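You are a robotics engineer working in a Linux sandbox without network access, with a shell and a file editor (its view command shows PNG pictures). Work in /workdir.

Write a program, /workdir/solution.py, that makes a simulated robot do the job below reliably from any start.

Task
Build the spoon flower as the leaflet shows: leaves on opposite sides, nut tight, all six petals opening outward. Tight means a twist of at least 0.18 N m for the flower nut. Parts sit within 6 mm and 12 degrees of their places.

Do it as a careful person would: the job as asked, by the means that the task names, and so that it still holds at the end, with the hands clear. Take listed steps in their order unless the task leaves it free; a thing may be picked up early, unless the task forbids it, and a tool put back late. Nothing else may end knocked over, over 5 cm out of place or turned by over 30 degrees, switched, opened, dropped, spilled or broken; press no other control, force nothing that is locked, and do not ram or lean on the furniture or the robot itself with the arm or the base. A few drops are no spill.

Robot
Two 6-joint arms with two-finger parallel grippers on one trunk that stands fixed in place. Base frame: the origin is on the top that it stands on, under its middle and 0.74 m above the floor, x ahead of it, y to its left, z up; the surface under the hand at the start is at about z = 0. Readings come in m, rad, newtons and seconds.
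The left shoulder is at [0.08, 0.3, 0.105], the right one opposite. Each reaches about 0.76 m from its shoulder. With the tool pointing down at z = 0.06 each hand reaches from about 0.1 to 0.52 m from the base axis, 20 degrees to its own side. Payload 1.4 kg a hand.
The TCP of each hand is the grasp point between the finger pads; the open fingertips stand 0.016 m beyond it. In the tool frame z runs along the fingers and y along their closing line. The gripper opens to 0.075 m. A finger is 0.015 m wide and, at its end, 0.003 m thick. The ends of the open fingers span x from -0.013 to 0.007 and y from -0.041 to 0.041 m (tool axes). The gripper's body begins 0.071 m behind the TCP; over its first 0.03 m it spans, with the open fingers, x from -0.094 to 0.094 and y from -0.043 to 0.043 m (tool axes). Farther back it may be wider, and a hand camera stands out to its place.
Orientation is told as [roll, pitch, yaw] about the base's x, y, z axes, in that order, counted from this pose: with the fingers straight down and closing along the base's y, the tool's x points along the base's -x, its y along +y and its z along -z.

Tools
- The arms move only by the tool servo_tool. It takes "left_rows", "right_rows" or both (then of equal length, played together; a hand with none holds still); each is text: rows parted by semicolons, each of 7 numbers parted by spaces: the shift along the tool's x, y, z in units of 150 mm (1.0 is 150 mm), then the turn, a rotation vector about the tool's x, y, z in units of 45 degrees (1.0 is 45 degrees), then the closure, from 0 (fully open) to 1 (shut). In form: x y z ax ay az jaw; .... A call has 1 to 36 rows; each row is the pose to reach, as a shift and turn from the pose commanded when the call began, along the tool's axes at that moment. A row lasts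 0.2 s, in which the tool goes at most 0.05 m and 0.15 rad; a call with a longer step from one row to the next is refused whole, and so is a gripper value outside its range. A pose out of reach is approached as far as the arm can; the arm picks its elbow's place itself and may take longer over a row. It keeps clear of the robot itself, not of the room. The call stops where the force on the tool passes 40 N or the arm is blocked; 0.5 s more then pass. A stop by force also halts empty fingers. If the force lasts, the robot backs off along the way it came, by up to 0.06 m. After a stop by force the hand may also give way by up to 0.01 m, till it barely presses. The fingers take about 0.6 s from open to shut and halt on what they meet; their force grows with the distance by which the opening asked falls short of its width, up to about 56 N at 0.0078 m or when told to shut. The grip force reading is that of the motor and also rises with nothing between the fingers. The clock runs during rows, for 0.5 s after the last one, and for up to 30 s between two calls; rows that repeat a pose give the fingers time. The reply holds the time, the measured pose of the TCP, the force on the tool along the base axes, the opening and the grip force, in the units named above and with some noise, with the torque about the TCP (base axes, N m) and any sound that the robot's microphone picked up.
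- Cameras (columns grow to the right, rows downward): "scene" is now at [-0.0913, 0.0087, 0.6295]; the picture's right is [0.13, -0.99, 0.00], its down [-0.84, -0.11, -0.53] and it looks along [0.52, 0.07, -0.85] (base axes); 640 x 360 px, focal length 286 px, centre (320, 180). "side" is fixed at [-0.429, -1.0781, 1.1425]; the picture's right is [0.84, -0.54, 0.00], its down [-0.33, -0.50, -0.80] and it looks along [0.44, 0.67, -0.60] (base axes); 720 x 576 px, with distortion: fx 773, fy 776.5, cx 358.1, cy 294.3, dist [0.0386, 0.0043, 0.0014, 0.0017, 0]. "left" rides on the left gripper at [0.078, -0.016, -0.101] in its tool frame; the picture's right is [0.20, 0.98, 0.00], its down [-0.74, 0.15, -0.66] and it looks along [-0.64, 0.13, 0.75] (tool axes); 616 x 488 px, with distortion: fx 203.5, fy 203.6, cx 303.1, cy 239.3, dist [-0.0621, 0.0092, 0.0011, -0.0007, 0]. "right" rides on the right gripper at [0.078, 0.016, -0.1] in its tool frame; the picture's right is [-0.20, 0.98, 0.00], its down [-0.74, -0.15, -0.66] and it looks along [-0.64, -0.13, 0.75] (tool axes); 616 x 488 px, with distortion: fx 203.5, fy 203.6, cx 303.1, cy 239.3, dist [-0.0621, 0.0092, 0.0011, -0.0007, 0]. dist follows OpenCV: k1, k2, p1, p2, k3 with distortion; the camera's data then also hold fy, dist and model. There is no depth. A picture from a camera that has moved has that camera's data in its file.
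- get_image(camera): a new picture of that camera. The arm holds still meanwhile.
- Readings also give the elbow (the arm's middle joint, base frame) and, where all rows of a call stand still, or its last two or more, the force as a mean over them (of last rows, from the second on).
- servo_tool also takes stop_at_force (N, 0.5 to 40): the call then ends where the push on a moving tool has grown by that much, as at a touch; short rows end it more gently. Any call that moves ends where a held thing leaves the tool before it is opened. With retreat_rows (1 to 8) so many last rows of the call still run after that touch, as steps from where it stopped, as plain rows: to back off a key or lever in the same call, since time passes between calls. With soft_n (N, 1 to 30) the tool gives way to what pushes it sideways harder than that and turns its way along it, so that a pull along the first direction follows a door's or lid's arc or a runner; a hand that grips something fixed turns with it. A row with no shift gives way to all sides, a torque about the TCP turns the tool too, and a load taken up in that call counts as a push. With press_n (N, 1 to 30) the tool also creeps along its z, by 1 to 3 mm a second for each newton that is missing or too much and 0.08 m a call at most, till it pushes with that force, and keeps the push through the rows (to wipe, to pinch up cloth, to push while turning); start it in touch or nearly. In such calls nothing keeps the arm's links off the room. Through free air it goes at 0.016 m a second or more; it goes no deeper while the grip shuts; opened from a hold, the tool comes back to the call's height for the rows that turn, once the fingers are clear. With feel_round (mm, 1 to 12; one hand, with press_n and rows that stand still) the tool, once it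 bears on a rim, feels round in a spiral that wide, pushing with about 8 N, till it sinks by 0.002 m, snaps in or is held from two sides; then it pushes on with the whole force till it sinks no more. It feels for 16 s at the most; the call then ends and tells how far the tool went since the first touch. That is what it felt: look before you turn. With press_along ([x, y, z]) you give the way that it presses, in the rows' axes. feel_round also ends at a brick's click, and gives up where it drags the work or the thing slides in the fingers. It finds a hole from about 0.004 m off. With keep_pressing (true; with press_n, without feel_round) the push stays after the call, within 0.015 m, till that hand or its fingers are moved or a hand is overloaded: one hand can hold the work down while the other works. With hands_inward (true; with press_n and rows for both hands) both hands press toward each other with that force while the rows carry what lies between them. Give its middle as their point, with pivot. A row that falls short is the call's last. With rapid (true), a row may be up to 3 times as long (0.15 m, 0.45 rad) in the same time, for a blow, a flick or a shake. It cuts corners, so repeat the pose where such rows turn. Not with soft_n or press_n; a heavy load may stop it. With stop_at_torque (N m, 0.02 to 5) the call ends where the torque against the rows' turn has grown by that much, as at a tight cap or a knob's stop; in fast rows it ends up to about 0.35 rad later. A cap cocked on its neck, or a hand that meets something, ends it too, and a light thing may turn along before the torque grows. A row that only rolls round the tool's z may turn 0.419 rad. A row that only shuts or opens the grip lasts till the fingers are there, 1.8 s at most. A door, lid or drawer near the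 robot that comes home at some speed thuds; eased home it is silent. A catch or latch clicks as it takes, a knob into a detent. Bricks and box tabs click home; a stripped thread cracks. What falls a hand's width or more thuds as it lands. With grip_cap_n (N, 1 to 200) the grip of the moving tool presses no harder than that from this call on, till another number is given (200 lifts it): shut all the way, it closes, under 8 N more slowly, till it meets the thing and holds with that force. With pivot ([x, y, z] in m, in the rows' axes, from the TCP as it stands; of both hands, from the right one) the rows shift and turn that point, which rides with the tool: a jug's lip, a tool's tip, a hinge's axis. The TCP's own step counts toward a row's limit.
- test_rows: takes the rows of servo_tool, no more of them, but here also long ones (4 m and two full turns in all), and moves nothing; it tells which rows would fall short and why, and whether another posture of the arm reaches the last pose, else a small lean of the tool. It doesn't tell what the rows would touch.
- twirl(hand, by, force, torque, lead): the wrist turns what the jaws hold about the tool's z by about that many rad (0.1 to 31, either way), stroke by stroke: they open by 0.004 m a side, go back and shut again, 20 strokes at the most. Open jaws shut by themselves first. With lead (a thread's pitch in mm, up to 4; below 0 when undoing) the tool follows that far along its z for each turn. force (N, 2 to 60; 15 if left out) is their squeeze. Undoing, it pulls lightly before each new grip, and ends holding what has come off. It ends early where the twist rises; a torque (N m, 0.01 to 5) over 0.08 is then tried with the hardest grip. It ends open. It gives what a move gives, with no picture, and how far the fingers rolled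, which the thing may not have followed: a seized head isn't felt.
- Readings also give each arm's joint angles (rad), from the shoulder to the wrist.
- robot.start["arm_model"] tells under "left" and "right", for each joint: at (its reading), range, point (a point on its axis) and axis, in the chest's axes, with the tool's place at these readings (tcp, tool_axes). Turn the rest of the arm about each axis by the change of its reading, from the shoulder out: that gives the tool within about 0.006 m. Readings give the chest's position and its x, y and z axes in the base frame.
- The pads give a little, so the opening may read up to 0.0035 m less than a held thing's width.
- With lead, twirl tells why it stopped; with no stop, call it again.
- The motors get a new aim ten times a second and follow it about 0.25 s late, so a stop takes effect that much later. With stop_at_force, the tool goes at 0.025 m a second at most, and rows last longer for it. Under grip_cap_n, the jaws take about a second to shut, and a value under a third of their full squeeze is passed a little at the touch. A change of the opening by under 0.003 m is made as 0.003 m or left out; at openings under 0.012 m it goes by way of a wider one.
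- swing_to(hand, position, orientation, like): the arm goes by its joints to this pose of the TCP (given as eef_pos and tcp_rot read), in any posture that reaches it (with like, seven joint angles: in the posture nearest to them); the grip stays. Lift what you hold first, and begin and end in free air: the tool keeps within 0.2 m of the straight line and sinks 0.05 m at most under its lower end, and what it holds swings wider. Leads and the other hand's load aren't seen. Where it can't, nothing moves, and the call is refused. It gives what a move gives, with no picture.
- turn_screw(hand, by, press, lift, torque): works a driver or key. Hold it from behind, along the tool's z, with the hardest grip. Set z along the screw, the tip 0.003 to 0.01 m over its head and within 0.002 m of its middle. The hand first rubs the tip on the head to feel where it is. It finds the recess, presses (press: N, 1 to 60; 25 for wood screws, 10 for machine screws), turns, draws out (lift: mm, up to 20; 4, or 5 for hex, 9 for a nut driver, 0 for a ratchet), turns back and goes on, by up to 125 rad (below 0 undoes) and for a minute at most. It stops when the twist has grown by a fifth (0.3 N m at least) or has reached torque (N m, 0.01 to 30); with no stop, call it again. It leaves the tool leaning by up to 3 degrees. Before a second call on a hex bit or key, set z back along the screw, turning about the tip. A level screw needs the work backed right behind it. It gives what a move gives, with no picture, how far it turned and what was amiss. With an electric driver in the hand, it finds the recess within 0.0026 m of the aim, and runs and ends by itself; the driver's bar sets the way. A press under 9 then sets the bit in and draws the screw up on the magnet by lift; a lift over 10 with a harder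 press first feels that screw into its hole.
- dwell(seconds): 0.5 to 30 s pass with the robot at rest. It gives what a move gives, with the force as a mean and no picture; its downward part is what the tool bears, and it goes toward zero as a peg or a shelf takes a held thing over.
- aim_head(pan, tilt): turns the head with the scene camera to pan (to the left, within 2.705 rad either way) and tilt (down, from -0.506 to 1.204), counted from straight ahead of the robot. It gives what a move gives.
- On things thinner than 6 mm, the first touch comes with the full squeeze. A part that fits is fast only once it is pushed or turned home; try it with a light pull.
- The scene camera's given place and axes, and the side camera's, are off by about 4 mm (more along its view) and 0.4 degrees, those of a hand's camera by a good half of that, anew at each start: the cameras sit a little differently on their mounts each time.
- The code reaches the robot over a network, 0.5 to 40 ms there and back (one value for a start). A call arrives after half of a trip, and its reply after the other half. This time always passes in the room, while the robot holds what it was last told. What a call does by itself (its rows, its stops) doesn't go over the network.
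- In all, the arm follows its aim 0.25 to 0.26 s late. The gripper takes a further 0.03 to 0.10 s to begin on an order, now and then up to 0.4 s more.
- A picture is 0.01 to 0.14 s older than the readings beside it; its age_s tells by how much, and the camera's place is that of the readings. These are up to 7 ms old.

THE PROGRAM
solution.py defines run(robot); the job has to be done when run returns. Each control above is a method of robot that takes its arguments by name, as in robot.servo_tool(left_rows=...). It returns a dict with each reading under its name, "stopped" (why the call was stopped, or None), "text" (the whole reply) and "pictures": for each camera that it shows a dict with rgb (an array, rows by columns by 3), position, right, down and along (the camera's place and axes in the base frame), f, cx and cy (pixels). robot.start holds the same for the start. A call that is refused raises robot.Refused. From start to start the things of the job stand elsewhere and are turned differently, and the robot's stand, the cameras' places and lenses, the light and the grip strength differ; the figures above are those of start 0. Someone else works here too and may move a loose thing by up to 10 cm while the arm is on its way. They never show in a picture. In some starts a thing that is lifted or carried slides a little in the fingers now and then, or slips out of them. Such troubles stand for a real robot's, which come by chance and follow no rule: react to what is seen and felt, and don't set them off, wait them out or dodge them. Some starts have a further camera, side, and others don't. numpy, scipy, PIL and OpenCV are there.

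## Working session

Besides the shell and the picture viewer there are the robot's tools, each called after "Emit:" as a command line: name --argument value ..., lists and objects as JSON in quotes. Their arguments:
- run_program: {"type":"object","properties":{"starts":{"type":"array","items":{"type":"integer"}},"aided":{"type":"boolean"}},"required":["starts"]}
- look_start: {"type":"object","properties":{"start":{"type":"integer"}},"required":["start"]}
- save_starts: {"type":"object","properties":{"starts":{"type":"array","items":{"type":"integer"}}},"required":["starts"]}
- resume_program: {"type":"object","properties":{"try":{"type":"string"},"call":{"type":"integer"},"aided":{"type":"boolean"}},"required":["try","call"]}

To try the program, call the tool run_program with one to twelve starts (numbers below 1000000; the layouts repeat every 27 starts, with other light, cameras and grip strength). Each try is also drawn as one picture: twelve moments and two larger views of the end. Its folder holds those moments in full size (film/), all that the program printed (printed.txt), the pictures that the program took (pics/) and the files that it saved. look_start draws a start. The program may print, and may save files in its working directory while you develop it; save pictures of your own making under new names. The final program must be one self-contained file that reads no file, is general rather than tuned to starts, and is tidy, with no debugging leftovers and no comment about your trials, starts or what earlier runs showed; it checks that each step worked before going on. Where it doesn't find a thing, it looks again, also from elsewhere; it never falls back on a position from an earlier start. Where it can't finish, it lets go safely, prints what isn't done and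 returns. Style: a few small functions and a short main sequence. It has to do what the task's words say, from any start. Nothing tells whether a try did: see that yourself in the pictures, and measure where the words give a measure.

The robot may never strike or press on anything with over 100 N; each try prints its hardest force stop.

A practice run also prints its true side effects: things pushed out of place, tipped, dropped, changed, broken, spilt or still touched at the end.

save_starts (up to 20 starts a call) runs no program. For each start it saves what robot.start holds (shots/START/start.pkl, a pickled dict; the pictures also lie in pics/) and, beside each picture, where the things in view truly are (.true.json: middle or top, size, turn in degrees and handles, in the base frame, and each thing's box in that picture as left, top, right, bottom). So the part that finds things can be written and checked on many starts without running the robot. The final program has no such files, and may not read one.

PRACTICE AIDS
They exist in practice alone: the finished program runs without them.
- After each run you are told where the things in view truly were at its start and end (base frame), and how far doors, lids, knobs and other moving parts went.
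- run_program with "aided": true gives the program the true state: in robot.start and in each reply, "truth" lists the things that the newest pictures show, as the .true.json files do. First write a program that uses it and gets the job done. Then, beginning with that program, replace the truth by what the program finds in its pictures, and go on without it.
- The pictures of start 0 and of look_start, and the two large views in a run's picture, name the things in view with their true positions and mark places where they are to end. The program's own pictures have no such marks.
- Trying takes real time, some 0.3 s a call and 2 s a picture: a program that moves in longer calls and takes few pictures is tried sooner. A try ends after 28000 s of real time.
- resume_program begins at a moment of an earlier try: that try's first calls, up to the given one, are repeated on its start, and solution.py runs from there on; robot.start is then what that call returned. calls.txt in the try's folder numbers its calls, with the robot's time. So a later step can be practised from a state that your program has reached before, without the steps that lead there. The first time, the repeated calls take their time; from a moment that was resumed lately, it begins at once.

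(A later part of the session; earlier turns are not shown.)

Emit:
run_program --starts '[5,3,17,6]' --aided true

```text
start 5: the program ran to its end; ended at 497 s after 176 calls; force stops 0; side effects: none; picture: runs/039_start5/film.png
truly, at the start (base frame, m): stem sleeve middle [0.391, 0.005, 0.018], turned 129.0 degrees; stem sleeve middle [0.465, -0.168, 0.028], turned -35.0 degrees; stem sleeve middle [0.45, -0.246, 0.018], turned -89.0 degrees; spoon leaf middle [0.032, -0.143, 0.012], turned -78.0 degrees; spoon leaf middle [0.224, -0.27, 0.012], turned -177.0 degrees; petal holder middle [0.132, 0.017, 0.009], turned 83.0 degrees; centre disc middle [0.175, -0.134, 0.01], turned -61.0 degrees; spoon petal middle [0.365, 0.153, 0.011], turned 43.0 degrees; spoon petal middle [0.28, 0.209, 0.013], turned 133.0 degrees; spoon petal middle [0.103, 0.108, 0.003], turned 72.0 degrees; spoon petal middle [0.441, 0.085, 0.003], turned 89.0 degrees; spoon petal middle [0.26, 0.276, 0.013], turned -137.0 degrees; spoon petal middle [0.045, 0.196, 0.049], turned -175.0 degrees; flower nut middle [0.454, 0.031, 0.013], turned 98.0 degrees; petal board middle [0.335, 0.232, 0.012], turned -91.0 degrees; spool nut middle [0.33, -0.45, 0.098], turned -90.0 degrees
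truly, at the end (base frame, m): stem sleeve middle [0.391, 0.005, 0.018], turned 129.0 degrees; stem sleeve middle [0.465, -0.168, 0.028], turned -35.0 degrees; stem sleeve middle [0.45, -0.246, 0.018], turned -89.0 degrees; spoon leaf middle [0.032, -0.143, 0.012], turned -78.0 degrees; spoon leaf middle [0.224, -0.27, 0.012], turned -177.0 degrees; petal holder middle [0.132, 0.017, 0.009], turned 83.0 degrees; centre disc middle [0.117, -0.086, 0.004], turned -51.0 degrees; spoon petal middle [0.365, 0.153, 0.011], turned 43.0 degrees; spoon petal middle [0.28, 0.209, 0.013], turned 133.0 degrees; spoon petal middle [0.089, 0.086, 0.003], turned 82.0 degrees; spoon petal middle [0.441, 0.085, 0.003], turned 89.0 degrees; spoon petal middle [0.26, 0.276, 0.013], turned -137.0 degrees; spoon petal middle [0.045, 0.196, 0.049], turned -175.0 degrees; flower nut middle [0.454, 0.031, 0.013], turned 98.0 degrees; flower stand middle [0.31, 0.045, 0.095], turned -90.0 degrees; petal board middle [0.335, 0.232, 0.012], turned -91.0 degrees
yaw -88 ho46/3/1 pe72/2/0 pe55/3/3 pe61/3/-0 pe42/3/1 pe53/1/2 le65/4/-1 le61/2/-0 sl57/2/1 sl43/3/0 sl62/3/2 di44/3/0 nu78/1/3 355 53

start 3: the program ran to its end; ended at 340 s after 128 calls; force stops 0; side effects: none; picture: runs/039_start3/film.png
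truly, at the start (base frame, m): stem sleeve middle [0.412, -0.257, 0.018], turned 81.0 degrees; stem sleeve middle [0.169, -0.241, 0.018], turned -133.0 degrees; stem sleeve middle [0.104, 0.003, 0.018], turned -78.0 degrees; spoon leaf middle [0.455, -0.047, 0.022], turned -81.0 degrees; spoon leaf middle [0.378, -0.093, 0.022], turned 107.0 degrees; petal holder middle [0.355, -0.237, 0.009], turned -85.0 degrees; centre disc middle [0.527, -0.145, 0.009], turned -175.0 degrees; spoon petal middle [0.16, -0.031, 0.003], turned -139.0 degrees; spoon petal middle [0.592, 0.352, 0.003], turned 122.0 degrees; spoon petal middle [0.498, 0.381, 0.003], turned 159.0 degrees; spoon petal middle [0.177, 0.338, 0.003], turned 16.0 degrees; spoon petal middle [0.186, 0.065, 0.003], turned 59.0 degrees; spoon petal middle [0.464, 0.129, 0.003], turned -21.0 degrees; flower nut middle [0.186, 0.134, 0.013], turned -84.0 degrees; spool nut middle [0.38, -0.4, 0.098], turned -90.0 degrees; petal board middle [0.37, 0.28, 0.012], turned -90.0 degrees
truly, at the end (base frame, m): stem sleeve middle [0.412, -0.257, 0.018], turned 81.0 degrees; stem sleeve middle [0.169, -0.241, 0.018], turned -133.0 degrees; stem sleeve middle [0.104, 0.003, 0.018], turned -78.0 degrees; spoon leaf middle [0.455, -0.047, 0.022], turned -81.0 degrees; spoon leaf middle [0.378, -0.093, 0.022], turned 107.0 degrees; petal holder middle [0.355, -0.237, 0.009], turned -85.0 degrees; centre disc middle [0.527, -0.145, 0.009], turned -175.0 degrees; spoon petal middle [0.16, -0.031, 0.003], turned -139.0 degrees; spoon petal middle [0.592, 0.352, 0.003], turned 122.0 degrees; spoon petal middle [0.498, 0.381, 0.003], turned 159.0 degrees; spoon petal middle [0.177, 0.338, 0.003], turned 16.0 degrees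; spoon petal middle [0.186, 0.065, 0.003], turned 59.0 degrees; spoon petal middle [0.464, 0.129, 0.003], turned -21.0 degrees; flower nut middle [0.186, 0.134, 0.013], turned -84.0 degrees; flower stand middle [0.36, 0.095, 0.095], turned -90.0 degrees; petal board middle [0.37, 0.28, 0.012], turned -90.0 degrees
yaw -89 ho57/1/0 pe70/2/0 pe66/2/0 pe66/1/0 pe61/3/2 pe67/2/0 le75/2/1 le66/0/-1 sl77/2/0 sl72/2/1 sl69/2/0 di74/1/-0 nu85/1/1 233 39

start 17: the program ran to its end; ended at 355 s after 135 calls; force stops 0; side effects: none; picture: runs/039_start17/film.png
truly, at the start (base frame, m): stem sleeve middle [0.347, -0.247, 0.008], turned -180.0 degrees; stem sleeve middle [0.47, -0.218, 0.028], turned -138.0 degrees; stem sleeve middle [0.369, -0.153, 0.028], turned -141.0 degrees; spoon leaf middle [0.459, 0.001, 0.012], turned -85.0 degrees; spoon leaf middle [0.088, -0.096, 0.012], turned -142.0 degrees; petal holder middle [0.541, -0.281, 0.009], turned 22.0 degrees; centre disc middle [0.313, -0.29, 0.004], turned 80.0 degrees; spoon petal middle [0.174, 0.174, 0.003], turned 115.0 degrees; spoon petal middle [0.417, 0.144, 0.007], turned -95.0 degrees; spoon petal middle [0.265, 0.09, 0.003], turned 157.0 degrees; spoon petal middle [0.152, 0.036, 0.003], turned -91.0 degrees; spoon petal middle [0.289, 0.291, 0.011], turned -115.0 degrees; spoon petal middle [0.489, 0.117, 0.007], turned -85.0 degrees; flower nut middle [0.246, -0.009, 0.013], turned 73.0 degrees; petal board middle [0.363, 0.231, 0.012], turned -94.0 degrees; spool nut middle [0.38, -0.45, 0.098], turned -90.0 degrees
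truly, at the end (base frame, m): stem sleeve middle [0.347, -0.247, 0.008], turned -180.0 degrees; stem sleeve middle [0.471, -0.239, 0.008], turned -179.0 degrees; stem sleeve middle [0.369, -0.153, 0.028], turned -141.0 degrees; spoon leaf middle [0.459, 0.001, 0.012], turned -85.0 degrees; spoon leaf middle [0.088, -0.096, 0.012], turned -142.0 degrees; petal holder middle [0.541, -0.281, 0.009], turned 22.0 degrees; centre disc middle [0.313, -0.29, 0.004], turned 80.0 degrees; spoon petal middle [0.174, 0.174, 0.003], turned 115.0 degrees; spoon petal middle [0.417, 0.144, 0.007], turned -95.0 degrees; spoon petal middle [0.265, 0.09, 0.003], turned 157.0 degrees; spoon petal middle [0.152, 0.036, 0.003], turned -91.0 degrees; spoon petal middle [0.289, 0.291, 0.011], turned -115.0 degrees; spoon petal middle [0.489, 0.117, 0.007], turned -85.0 degrees; flower nut middle [0.246, -0.009, 0.013], turned 73.0 degrees; flower stand middle [0.36, 0.045, 0.095], turned -90.0 degrees; petal board middle [0.363, 0.231, 0.012], turned -94.0 degrees
yaw -124 ho55/2/2 pe67/2/-0 pe67/3/2 pe66/1/1 pe66/1/0 pe60/1/-0 pe61/2/1 le75/1/-1 le68/1/-0 sl78/2/-0 sl72/2/0 sl50/2/2 di74/1/1 nu82/1/1 237 39

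start 6: the program crashed; ended at 103 s after 66 calls; force stops 0; side effects: none; picture: runs/039_start6/film.png
truly, at the start (base frame, m): stem sleeve middle [0.191, -0.108, 0.028], turned 131.0 degrees; stem sleeve middle [0.143, -0.146, 0.018], turned 49.0 degrees; stem sleeve middle [0.402, -0.123, 0.028], turned 101.0 degrees; spoon leaf middle [0.418, -0.274, 0.012], turned 119.0 degrees; spoon leaf middle [0.295, -0.18, 0.022], turned -57.0 degrees; petal holder middle [0.104, 0.07, 0.009], turned -160.0 degrees; centre disc middle [0.251, -0.054, 0.014], turned -151.0 degrees; spoon petal middle [0.371, 0.162, 0.013], turned -105.0 degrees; spoon petal middle [0.32, 0.333, 0.003], turned 174.0 degrees; spoon petal middle [0.196, 0.162, 0.011], turned 155.0 degrees; spoon petal middle [0.073, 0.149, 0.003], turned -39.0 degrees; spoon petal middle [0.305, 0.119, 0.008], turned -9.0 degrees; spoon petal middle [0.19, 0.019, 0.003], turned -166.0 degrees; flower nut middle [0.118, -0.094, 0.013], turned 51.0 degrees; petal board middle [0.325, 0.213, 0.012], turned -84.0 degrees; spool nut middle [0.33, -0.45, 0.098], turned -90.0 degrees
truly, at the end (base frame, m): stem sleeve middle [0.191, -0.108, 0.028], turned 131.0 degrees; stem sleeve middle [0.143, -0.146, 0.018], turned 49.0 degrees; stem sleeve middle [0.402, -0.123, 0.028], turned 101.0 degrees; spoon leaf middle [0.418, -0.274, 0.012], turned 119.0 degrees; spoon leaf middle [0.295, -0.18, 0.022], turned -57.0 degrees; petal holder middle [0.104, 0.07, 0.009], turned -160.0 degrees; centre disc middle [0.251, -0.054, 0.014], turned -151.0 degrees; spoon petal middle [0.371, 0.162, 0.013], turned -105.0 degrees; spoon petal middle [0.32, 0.333, 0.003], turned 174.0 degrees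; spoon petal middle [0.196, 0.162, 0.011], turned 155.0 degrees; spoon petal middle [0.073, 0.149, 0.003], turned -39.0 degrees; spoon petal middle [0.305, 0.119, 0.008], turned -9.0 degrees; spoon petal middle [0.19, 0.019, 0.003], turned -166.0 degrees; flower nut middle [0.118, -0.094, 0.013], turned 51.0 degrees; spool nut middle [0.33, -0.45, 0.098], turned -90.0 degrees; wire spool middle [0.33, -0.45, 0.068], turned -90.0 degrees
Traceback (most recent call last):
  File "solution.py", line 1241, in run
    w=World(Spy(robot)); wake(w); survey(w); print(report(w),round(time.time()-T0),len(REC))
                                  ~~~~~~^^^
  File "solution.py", line 1224, in h
    t=time.time(); r=g(*a,**k); f(r,time.time()-t,*a,**k); return r
                     ~^^^^^^^^
  File "solution.py", line 1185, in survey
    views = tour(world)
  File "solution.py", line 1098, in tour
    world.move(arm, T)
    ~~~~~~~~~~^^^^^^^^
  File "solution.py", line 788, in move
    arm.travel([q])
    ~~~~~~~~~~^^^^^
  File "solution.py", line 561, in travel
    self.send(self.steps(path, stride) + [path[-1]] * 2)
    ~~~~~~~~~^^^^^^^^^^^^^^^^^^^^^^^^^^^^^^^^^^^^^^^^^^^
  File "solution.py", line 547, in send
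    raise Failed(f"the {self.side} arm stopped: {reason}")
<run_path>.Failed: the left arm stopped: out of reach
```

```bash
cd /workdir; head -30 /tmp/ps.txt | cut -c1-100; cat runs/039_start5/log.txt; cat runs/039_start17/log.txt; tail -3 runs/039_start6/calls.txt | cut -c1-900
```

```text
%CPU   RSS COMMAND
 0.3 13452 /process_api --firecracker-init --addr 0.0.0.0:2024 --max-ws-buffer-size 32768 --block-lo
 0.0  4940 bash /dev/fd/3
 0.0  3992 ps -eo pcpu,rss,args --sort=-rss
Mem:            3984         328        3524          13         353        3655

%CPU   RSS COMMAND
Mem:            3984         796        3040          13         369        3188

%CPU   RSS COMMAND
Mem:            3984         719        3103          13         383        3265

%CPU   RSS COMMAND
Mem:            3984         720        3076          13         410        3264

%CPU   RSS COMMAND
   72 c73 v25 fixtures 18
  112 c79 v27 closer [0.13 0.02 0.01] [(25, 'l', 0.13), (26, 'l', 0.15)] 16
  118 c79 v27 found holder [0.46] 33
  143 c86 v29 closer [0.26 0.28 0.01] [(27, 'l', 0.13), (28, 'l', 0.14)] 12
  159 c93 v31 closer [0.28 0.21 0.01] [(29, 'l', 0.12), (30, 'r', 0.15)] 14
  169 c98 v33 closer [0.1  0.11 0.  ] [(31, 'r', 0.12), (32, 'r', 0.12)] 7
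  187 c104 v35 closer [0.44 0.09 0.01] [(33, 'l', 0.2), (34, 'r', 0.19)] 16
  205 c113 v37 closer [ 0.5  -0.4   0.02] [(35, 'r', 0.18), (36, 'r', 0.26)] 14
  208 c113 v37 found petal [0.72 0.55 0.61 0.42 0.53] 90
  223 c119 v39 closer [ 0.03 -0.14  0.01] [(37, 'r', 0.14), (38, 'r', 0.14)] 10
  237 c125 v41 closer [ 0.22 -0.27  0.01] [(39, 'r', 0.13), (40, 'r', 0.15)] 11
  239 c125 v41 found leaf [0.65 0.61] 31
  258 c133 v43 closer [ 0.46 -0.17  0.03] [(41, 'r', 0.13), (42, 'r', 0.15)] 14
  274 c142 v45 closer [ 0.45 -0.25  0.02] [(43, 'l', 0.14), (44, 'l', 0.15)] 15
  294 c152 v47 closer [0.39 0.   0.02] [(45, 'r', 0.13), (46, 'l', 0.16)] 18
  296 c152 v47 found sleeve [0.57 0.43 0.62] 57
  315 c161 v49 closer [ 0.17 -0.13  0.01] [(47, 'r', 0.13), (48, 'l', 0.13)] 18
  316 c161 v49 found disc [0.44] 20
  319 c161 v49 found nut [0.78] 4
  345 c176 v53 closer [0.31 0.04 0.15] [(49, 'r', 0.1), (50, 'l', 0.11), (51, 'l', 0.09), (52, 'r', 0.12)] 26
  355 c176 v53 survey yaw -88 ho46/3/1 pe72/2/0 pe55/3/3 pe61/3/-0 pe42/3/1 pe53/1/2 le65/4/-1 le61/2/-0 sl57/2/1 sl43/3/0 sl62/3/2 di44/3/0 nu78/1/3
   65 c78 v25 fixtures 16
  107 c86 v27 closer [ 0.54 -0.28  0.01] [(25, 'r', 0.16), (26, 'r', 0.16)] 15
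  111 c86 v27 found holder [0.55] 31
  143 c97 v29 closer [0.15 0.04 0.  ] [(27, 'r', 0.12), (28, 'l', 0.16)] 15
  157 c105 v31 closer [0.49 0.12 0.01] [(29, 'l', 0.15), (30, 'l', 0.22)] 11
  170 c114 v33 closer [0.17 0.17 0.  ] [(31, 'l', 0.14), (32, 'r', 0.14)] 11
  173 c114 v33 found petal [0.67 0.67 0.66 0.66 0.6  0.61] 62
  178 c114 v33 found leaf [0.75 0.68] 5
  202 c122 v35 closer [ 0.47 -0.22  0.03] [(33, 'r', 0.12), (34, 'r', 0.15)] 17
  204 c122 v35 found sleeve [0.78 0.72 0.5 ] 26
  205 c122 v35 found disc [0.74] 1
  210 c122 v35 found nut [0.82] 6
  229 c135 v39 closer [0.36 0.05 0.15] [(35, 'l', 0.09), (36, 'l', 0.1), (37, 'r', 0.11), (38, 'r', 0.11)] 18
  237 c135 v39 survey yaw -124 ho55/2/2 pe67/2/-0 pe67/3/2 pe66/1/1 pe66/1/0 pe60/1/-0 pe61/2/1 le75/1/-1 le68/1/-0 sl78/2/-0 sl72/2/0 sl50/2/2 di74/1/1 nu82/1/1
64 100.8 s get_image
65 102.5 s servo_tool
66 103.2 s swing_to
```

```bash
cd /workdir; ls; wc -l src/*.py *.py; cat build.py core.py
```

```text
__pycache__
b_camera_sift.py
ba.py
build.py
cal0.pkl
cal25.pkl
core.py
crops.py
data.py
dev.py
dev2.py
dither.pkl
err25.pkl
fiterr.py
free0.pkl
free25.pkl
grip_view.py
kin.py
lib0.py
mock.py
mock2.py
mock3.py
mont.py
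old
old_views.py
pics
plot.py
pulse.pkl
runs
selfcol.pkl
shapefit.py
shots
solution.py
src
start0
t1.py
t10.py
t11.py
t12.py
t13.py
t14.py
t15.py
t16.py
t17.py
t18.py
t19.py
t2.py
t20.py
t21.py
t22.py
t23.py
t24.py
t25.py
t26.py
t3.py
t4.py
t5.py
t6.py
t7.py
t8.py
t9.py
truth.py
v
viz.py
x1.py
x2.py
xlib.py
   138 src/a_base.py
    93 src/b_camera.py
   123 src/c_shapes.py
   122 src/d_fit.py
   104 src/e_arm.py
   121 src/f_room.py
    83 src/g_world.py
    78 src/h_grasp.py
   150 src/i_find.py
   167 src/j_survey.py
   168 b_camera_sift.py
    82 ba.py
     6 build.py
     3 core.py
    20 crops.py
    40 data.py
    50 dev.py
    38 dev2.py
    36 fiterr.py
    16 grip_view.py
    47 kin.py
    19 lib0.py
    34 mock.py
     8 mock2.py
    12 mock3.py
    17 mont.py
    28 old_views.py
    16 plot.py
    52 shapefit.py
  1241 solution.py
    12 t1.py
    11 t10.py
    11 t11.py
     6 t12.py
    13 t13.py
    28 t14.py
    17 t15.py
    16 t16.py
    17 t17.py
    14 t18.py
    22 t19.py
    29 t2.py
    12 t20.py
    12 t21.py
    10 t22.py
     8 t23.py
    23 t24.py
    13 t25.py
     4 t26.py
    24 t3.py
    12 t4.py
    17 t5.py
    22 t6.py
    16 t7.py
    25 t8.py
    14 t9.py
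    12 truth.py
    16 viz.py
     2 x1.py
    26 x2.py
    65 xlib.py
  3641 total
import glob,sys
def text(extra=''):
    return '\n\n'.join(open(f).read() for f in sorted(glob.glob('/workdir/src/*.py')))+extra
if __name__=='__main__':
    extra=''.join('\n\n'+open(f).read() for f in sys.argv[1:])
    open('/workdir/solution.py','w').write(text(extra))
import glob
for _f in sorted(glob.glob('/workdir/src/*.py')): exec(compile(open(_f).read(),_f,'exec'))
np.set_printoptions(precision=2,suppress=True,linewidth=200)
```

```bash
cd /workdir; cat src/a_base.py src/b_camera.py src/c_shapes.py
```

```text
"""Builds the spoon flower of the leaflet."""
import contextlib
import copy
import functools
import itertools
import operator

import cv2
import numpy as np
from scipy import ndimage
from scipy.linalg import block_diag
from scipy.spatial import ConvexHull, cKDTree
from scipy.spatial.transform import Rotation

MM, DEG = 0.001, np.pi / 180
RNG = np.random.default_rng(0)


class Failed(Exception):
    """A step did not work."""


# ---------------------------------------------------------------- poses: 4 x 4 matrices or stacks of them

def shift(x=0.0, y=0.0, z=0.0):
    xyz = np.stack(np.broadcast_arrays(x, y, z), -1)
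    T = np.tile(np.eye(4), xyz.shape[:-1] + (1, 1))
    T[..., :3, 3] = xyz
    return T


def turn(axis, angle):
    i, j = {"x": (1, 2), "y": (2, 0), "z": (0, 1)}[axis]
    T = np.tile(np.eye(4), np.shape(angle) + (1, 1))
    T[..., i, i] = T[..., j, j] = np.cos(angle)
    T[..., j, i], T[..., i, j] = np.sin(angle), -np.sin(angle)
    return T


def twist(v):
    """The pose with shift v[:3] and rotation vector v[3:]."""
    T = shift(*v[:3])
    T[:3, :3] = Rotation.from_rotvec(v[3:]).as_matrix()
    return T


def untwist(T):
    return np.r_[T[:3, 3], Rotation.from_matrix(T[:3, :3]).as_rotvec()]


def adjoint(T):
    """The matrix that turns small twists in that frame into twists in the base frame."""
    R = T[:3, :3]
    return np.block([[R, np.cross(T[:3, 3], R.T).T], [np.zeros((3, 3)), R]])


def apply(T, points):
    return np.atleast_2d(points) @ np.swapaxes(T[..., :3, :3], -1, -2) + T[..., None, :3, 3]


def unit(v):
    return v / (np.linalg.norm(v, axis=-1, keepdims=True) + 1e-12)


def wrap(angle, period=2 * np.pi):
    return (angle + period / 2) % period - period / 2


def heading(v):
    return np.arctan2(v[..., 1], v[..., 0])


inv, norm, first = np.linalg.inv, np.linalg.norm, operator.itemgetter(0)
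DOWN = turn("y", np.pi)


def pointing(yaw, tilt):
    """A hand with level closing line whose fingers lean from straight down toward yaw."""
    return turn("z", yaw) @ turn("y", -np.asarray(tilt)) @ DOWN


# ---------------------------------------------------------------- kinematics

SHOULDER = {"left": np.array([0.06, 0.3, 0.105]), "right": np.array([0.06, -0.3, 0.105])}
LINKS = [shift(x=0.02), shift(z=0.264), shift(-0.06, 0, 0.245), shift(z=0.074), shift(), shift(0.044, 0, 0.1662)]
AXES = "zyyyxz"
LOW = np.array([-2.5, -1.535, 0.55, -1.535, -1.535, -2.059])
HIGH = np.array([2.5, 2.059, 3.054, 1.535, 1.535, 2.059])


def frames(side, q):
    """The frames of the six joints and of the tool."""
    T, out = shift(*SHOULDER[side]), []
    for j in range(6):
        out.append(T @ turn(AXES[j], q[..., j]))
        T = out[-1] @ LINKS[j]
    return out + [T]


def forward(side, q):
    return frames(side, q)[-1]


def backward(side, T):
    """Joint angles for tool poses; out of reach they lie outside the limits."""
    wrist = (T @ inv(LINKS[5]))[..., :3, 3] - SHOULDER[side]
    base = heading(wrist)
    M = turn("z", -base) @ T
    pitch = wrap(np.arctan2(M[..., 0, 2], M[..., 2, 2]) - 2) + 2
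    r = np.hypot(wrist[..., 0], wrist[..., 1]) - 0.02 - 0.074 * np.sin(pitch)
    z = wrist[..., 2] - 0.074 * np.cos(pitch)
    upper, fore = 0.264, np.hypot(0.245, 0.06)
    bend = np.arccos(np.clip((r * r + z * z - upper ** 2 - fore ** 2) / (2 * upper * fore), -1, 1))
    lean = np.arctan2(r, z) - np.arctan2(fore * np.sin(bend), upper + fore * np.cos(bend))
    elbow = bend + np.arctan2(0.06, 0.245)
    return np.stack([base, lean, elbow, pitch - lean - elbow, -np.arcsin(np.clip(M[..., 1, 2], -1, 1)),
                     np.arctan2(M[..., 1, 0], M[..., 1, 1])], -1)


def slack(q):
    """How far the joints are from their limits."""
    return np.minimum(q - LOW, HIGH - q).min(-1)


def jacobian(side, q):
    """The twist of the hand for each joint."""
    return np.array([adjoint(F)[:, 3 + "xyz".index(axis)] for F, axis in zip(frames(side, q), AXES)]).T


def sag(side, q):
    """The pattern in which the joints give under the arm's weight."""
    F = frames(side, q)
    torque = np.zeros(np.shape(q))
    for mass, link, centre in (1.4, 1, (0, 0, 0.13)), (1, 2, (-0.03, 0, 0.12)), (0.8, 4, (0, 0, 0)), (0.8, 5, (0.015, 0, 0.08)):
        for j in range(1, link + 1):
            lever = apply(F[link], centre)[..., 0, :] - F[j][..., :3, 3]
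            torque[..., j] -= 9.81 * mass * np.cross(F[j][..., :3, "xyz".index(AXES[j])], lever)[..., 2]
    return torque * np.array([0, 0.05, 0.1, 0.25, 0.7, 0]) * DEG
# ---------------------------------------------------------------- cameras

MOUNT = {"left": twist([0.07816, -0.01608, -0.10106, -0.59919, -0.48825, 1.30391]),
         "right": twist([0.07807, 0.01617, -0.10019, -0.51501, -0.63256, 1.68987])}
# An arm's errors: six joint zeros, six plays, the sag, six figures each for its own seat and its camera's.
ERROR_MEAN = np.r_[np.zeros(6), np.array([0.1, 0.03, 0.04, 0.08, 0.2, 0.25]) * DEG, 1.1, 0, 0, 0, 0, -0.8 * DEG, np.zeros(7)]
ERROR_SPREAD = np.r_[np.array([0.2, 1, 1.2, 2.5, 1.6, 2.2, 0.06, 0.03, 0.04, 0.06, 0.15, 0.2]) * DEG, 0.4,
                     [20 * MM] * 3, [0.4 * DEG] * 3, [2 * MM] * 3, [0.25 * DEG] * 3]
JOINT_NOISE = np.array([0.06, 0.04, 0.05, 0.08, 0.12, 0.15]) * DEG
HOME = np.array([0, 0.431, 1.328, 1.384, 0, 0])     # in this posture the hand's place is read nearly right


def joint_errors(side, q, play):
    """The matrix that turns an arm's errors into true minus read joint angles."""
    return np.c_[np.eye(6), -np.diag(play), sag(side, q), np.zeros((6, 12))]


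def hand_motion(side, q, play):
    """The matrix that turns small changes of an arm's errors into the twist of its hand."""
    seat = np.c_[np.zeros((6, 13)), adjoint(shift(*SHOULDER[side])), np.zeros((6, 6))]
    return jacobian(side, q) @ joint_errors(side, q, play) + seat


def error_weight(side):
    """The inverse covariance of an arm's errors."""
    at_home = (adjoint(shift(*-forward(side, HOME)[:3, 3])) @ hand_motion(side, HOME, np.zeros(6)))[:3] / (3 * MM)
    return np.diag(ERROR_SPREAD ** -2) + at_home.T @ at_home


class View:
    """A picture and the pose of its camera."""

    def __init__(self, picture, arm, robot_balls):
        self.rgb, self.arm = picture["rgb"], arm
        self.f = np.array([picture["f"], picture.get("fy", picture["f"])])
        self.centre = np.array([picture["cx"], picture["cy"]])
        self.dist = np.array(picture.get("dist", np.zeros(5)), float)
        self.T = shift(*picture["position"])
        self.T[:3, :3] = Rotation.from_matrix(np.c_[picture["right"], picture["down"], picture["along"]]).as_matrix()
        if arm:
            self.q = backward(arm.side, self.T @ inv(MOUNT[arm.side]))
            self.play, self.gap, self.noise = arm.play, arm.gap, np.zeros(6)
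            self.place()
        self.open = self.past_robot(robot_balls)

    def past_robot(self, balls):
        """The mask of the pixels in which the robot is not in the way."""
        rows, columns = np.mgrid[2:self.rgb.shape[0]:4, 2:self.rgb.shape[1]:4]
        reach = balls[:, :3] - self.eye
        ahead = self.rays(np.c_[columns.ravel(), rows.ravel()]) @ reach.T
        free = (ahead < np.sqrt(np.maximum((reach ** 2).sum(1) - balls[:, 3] ** 2, 0))).all(1)
        mask = cv2.resize(free.reshape(rows.shape).astype(np.uint8), self.rgb.shape[1::-1])
        for solid in hand_solids(self.gap) if self.arm else []:
            cv2.fillConvexPoly(mask, cv2.convexHull(self.project(apply(self.hand, solid.points)).astype(np.int32)), 0)
        return cv2.erode(mask, np.ones((7, 7)), borderValue=0)

    def place(self):
        errors = joint_errors(self.arm.side, self.q, self.play) @ self.arm.errors
        self.hand = self.arm.base @ forward(self.arm.side, self.q + errors + self.noise)
        self.T = self.hand @ self.arm.mount()

    def motion(self):
        """How the camera moves with its arm's errors and with the noise of its own joint angles."""
        return np.c_[hand_motion(self.arm.side, self.q, self.play)[:, :-6], adjoint(self.T), jacobian(self.arm.side, self.q)]

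    @property
    def eye(self):
        return self.T[:3, 3]

    def project(self, points):
        """Pixels of points; those behind the camera land outside the picture."""
        P = (points - self.eye) @ self.T[:3, :3]
        z = np.maximum(P[..., 2], 1e-4)
        x, y = np.clip(P[..., 0] / z, -2.5, 2.5), np.clip(P[..., 1] / z, -2.5, 2.5)
        k1, k2, p1, p2, k3 = self.dist
        r = x * x + y * y
        return np.stack([x * k + 2 * p1 * x * y + p2 * (r + 2 * x * x),
                         y * k + 2 * p2 * x * y + p1 * (r + 2 * y * y)], -1) * self.f + self.centre

    def flat(self, pixels):
        """Pixels as undistorted points at unit depth."""
        points = ((pixels - self.centre) / self.f).reshape(-1, 1, 2)
        return cv2.undistortPointsIter(points, np.eye(3), self.dist, None, None, (3, 30, 1e-9))[:, 0]

    def rays(self, pixels):
        return unit(np.c_[self.flat(pixels), np.ones(len(pixels))]) @ self.T[:3, :3].T

    def inside(self, pixels, border=3):
        return ((pixels > border) & (pixels < np.array(self.rgb.shape[1::-1]) - 1 - border)).all(-1)

    def shows(self, pixels):
        return sample(self.open, pixels) > 0
# ---------------------------------------------------------------- shapes, in millimetres

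def thin(points, pitch):
    return points[np.unique(np.round(points / pitch), axis=0, return_index=True)[1]]


class Solid:
    """A convex body with points along its edges."""

    def __init__(self, points, pitch=2.0):
        self.points = np.asarray(points, float) * MM
        hull = ConvexHull(self.points)
        self.planes = np.unique(hull.equations.round(7), axis=0)
        rows = []
        for a, (corners, neighbours) in enumerate(zip(hull.simplices, hull.neighbors)):
            for k, b in enumerate(neighbours):
                if a < b and hull.equations[a, :3] @ hull.equations[b, :3] < 0.99999:
                    p, q = self.points[np.delete(corners, k)]
                    if np.cross(*hull.equations[[a, b], :3]) @ (q - p) < 0:
                        p, q = q, p
                    n = max(1, round(norm(q - p) / (pitch * MM)))
                    rows += [(p + (q - p) * (i + 0.5) / n, unit(q - p), *hull.equations[[a, b], :3]) for i in range(n)]
        self.edges = np.array(rows)

    def skin(self, pitch=2.5 * MM):
        """Points all over the surface."""
        points = []
        for corners in self.points[ConvexHull(self.points).simplices]:
            n = int(norm(corners - np.roll(corners, 1, 0), axis=1).max() / pitch) + 1
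            points.append(np.array([(i, j, n - i - j) for i in range(n + 1) for j in range(n + 1 - i)]) / n @ corners)
        return thin(np.vstack(points), pitch)

    def hides(self, eye, points, margin):
        """Which of the points lie behind this body, grown by the margin."""
        height = self.planes[:, :3] @ eye + self.planes[:, 3] - margin
        rate = (points - eye) @ self.planes[:, :3].T
        with np.errstate(divide="ignore", invalid="ignore"):
            t = -height / rate
        return np.where(rate < 0, t, 0).max(1) < np.where(rate >= 0, t, 1).min(1).clip(max=1)


def box(x, y, z):
    return np.array(list(itertools.product(x, y, z)), float)


def ring(radius, z, n=24, phase=0.0):
    angle = phase + np.arange(n) * 2 * np.pi / n
    return np.c_[radius * np.cos(angle), radius * np.sin(angle), np.full(n, z)]


def drum(radius, low, high, n=24, phase=0.0):
    return np.r_[ring(radius, low, n, phase), ring(radius, high, n, phase)]


FINGER = np.array([(6.5, 0, 16), (-8.5, 0, 16), (6.5, 3, 16), (-8.5, 3, 16), (6.5, 0, -70), (6.5, 23, -70),
                   (-85, 0, -70), (-85, 23, -70)], float)
PALM = Solid(box((-105, 5), (-45, 45), (-110, -68)), 20)
WRIST = Solid(drum(31, -200, -105, 12) - [44, 0, 0], 20)


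@functools.lru_cache(64)
def hand_solids(gap):
    finger = FINGER + [0, gap / 2 / MM, 0]
    return [Solid(finger, 20), Solid(finger * [1, -1, 1], 20), PALM, WRIST]


class Shape:
    """A thing: convex solids and the rims of the holes in their tops."""

    def __init__(self, solids, rims=()):
        self.solids, self.rims = [Solid(points) for points in solids], list(rims)
        self.points = np.vstack([s.points for s in self.solids])
        lids = [Solid(np.r_[rim, rim - [0, 0, 1]], 1.5).edges for rim in rims]
        self.middle = (self.points.min(0) + self.points.max(0)) / 2
        self.skin = np.vstack([s.skin() for s in self.solids])
        self.edges = np.vstack([s.edges for s in self.solids] + [e[e[:, 0, 2] > e[:, 0, 2].max() - 1e-6] for e in lids])

    def near(self, point, radius):
        """The same with only the edges around that point."""
        piece = copy.copy(self)
        piece.edges = self.edges[norm(self.edges[:, 0] - point, axis=1) < radius]
        return piece


def bar(p, q, width, thickness):
    """A bar between two points (x, z)."""
    across = unit(np.array([q[1] - p[1], 0, p[0] - q[0]])) * thickness / 2
    return [np.array([x, y, z]) + side * across for x, z in (p, q) for y in (-width / 2, width / 2) for side in (-1, 1)]


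def bowl(frame, length, width, egg):
    """A spoon's bowl with its rim in the frame's x-y plane."""
    x, y, _ = ring(1, 0, 36).T
    rim = np.c_[x * length / 2, y * width / 2 * (1 - egg * x), 0 * x]
    return apply(frame, np.vstack([rim * k - [0, 0, 7 * (1 - k * k)] for k in (1, 0.75, 0.4)]) * MM) / MM


def hexagon(radius, low, high):
    """A six-sided prism with a flat toward x."""
    return drum(radius, low, high, 6, np.pi / 6)


def six(points):
    return list(apply(turn("z", np.arange(6) * np.pi / 3), points))


BOWLS = {"leaf": shift(0.059, 0, 0.029) @ turn("y", -32.6 * DEG), "petal": shift(0.0239, 0, 0.0533) @ turn("y", -51.2 * DEG)}
PEGS = (-110, -55), (-110, 0), (-110, 55), (-50, 55), (20, 55), (100, -45), (100, 40)
SHAPES = {
    "stand": Shape([drum(55, 0, 20, 48), hexagon(4.65, 20, 169), np.r_[drum(3.9, 169, 188), ring(3, 189)]]),
    "petal board": Shape([box((-135, 135), (-75, 75), (0, 10))]
                         + [box((x - 3, x + 3), (y - 5, y + 5), (10, 22.5)) for x in (-105, -15, 75) for y in (-40, 40)]),
    "stem board": Shape([box((-140, 140), (-85, 85), (0, 10))] + [box((x - 12, x + 12), (23, 31), (10, 19.5)) for x in (-50, 20)]
                        + [drum(3.5, 10, 22, 12) + [x, y, 0] for x, y in PEGS]),
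    "sleeve": Shape([drum(8, 0, 36)], [ring(5.2, 36)]),
    "leaf": Shape([hexagon(10.4, 0, 12), bar((9, 3), (32.5, 15), 6, 3), bowl(BOWLS["leaf"], 62, 36, 0.18)],
                  [ring(4.8, 12, 6, np.pi / 6)]),
    "holder": Shape([drum(26, 0, 4.3, 36), hexagon(12.5, 4, 18)] + six(box((17.4, 23.6), (-5, 5), (4, 18))),
                    [ring(4.8, 18, 6, np.pi / 6)] + six(box((19.3, 21.7), (-3.2, 3.2), (18,)))),
    "disc": Shape([drum(15, 0, 8, 36)], [ring(4.5, 8)]),
    "nut": Shape([drum(7.8, 0, 13), np.r_[drum(12.5, 14, 25), drum(11.5, 13, 26)]], [ring(4, 26)]),
    "petal": Shape([box((-1.1, 1.1), (-3, 3), (0, 24)), bar((0, 24), (7.2, 33.2), 6, 2), bowl(BOWLS["petal"], 57, 37, 0.15)]),
}
```

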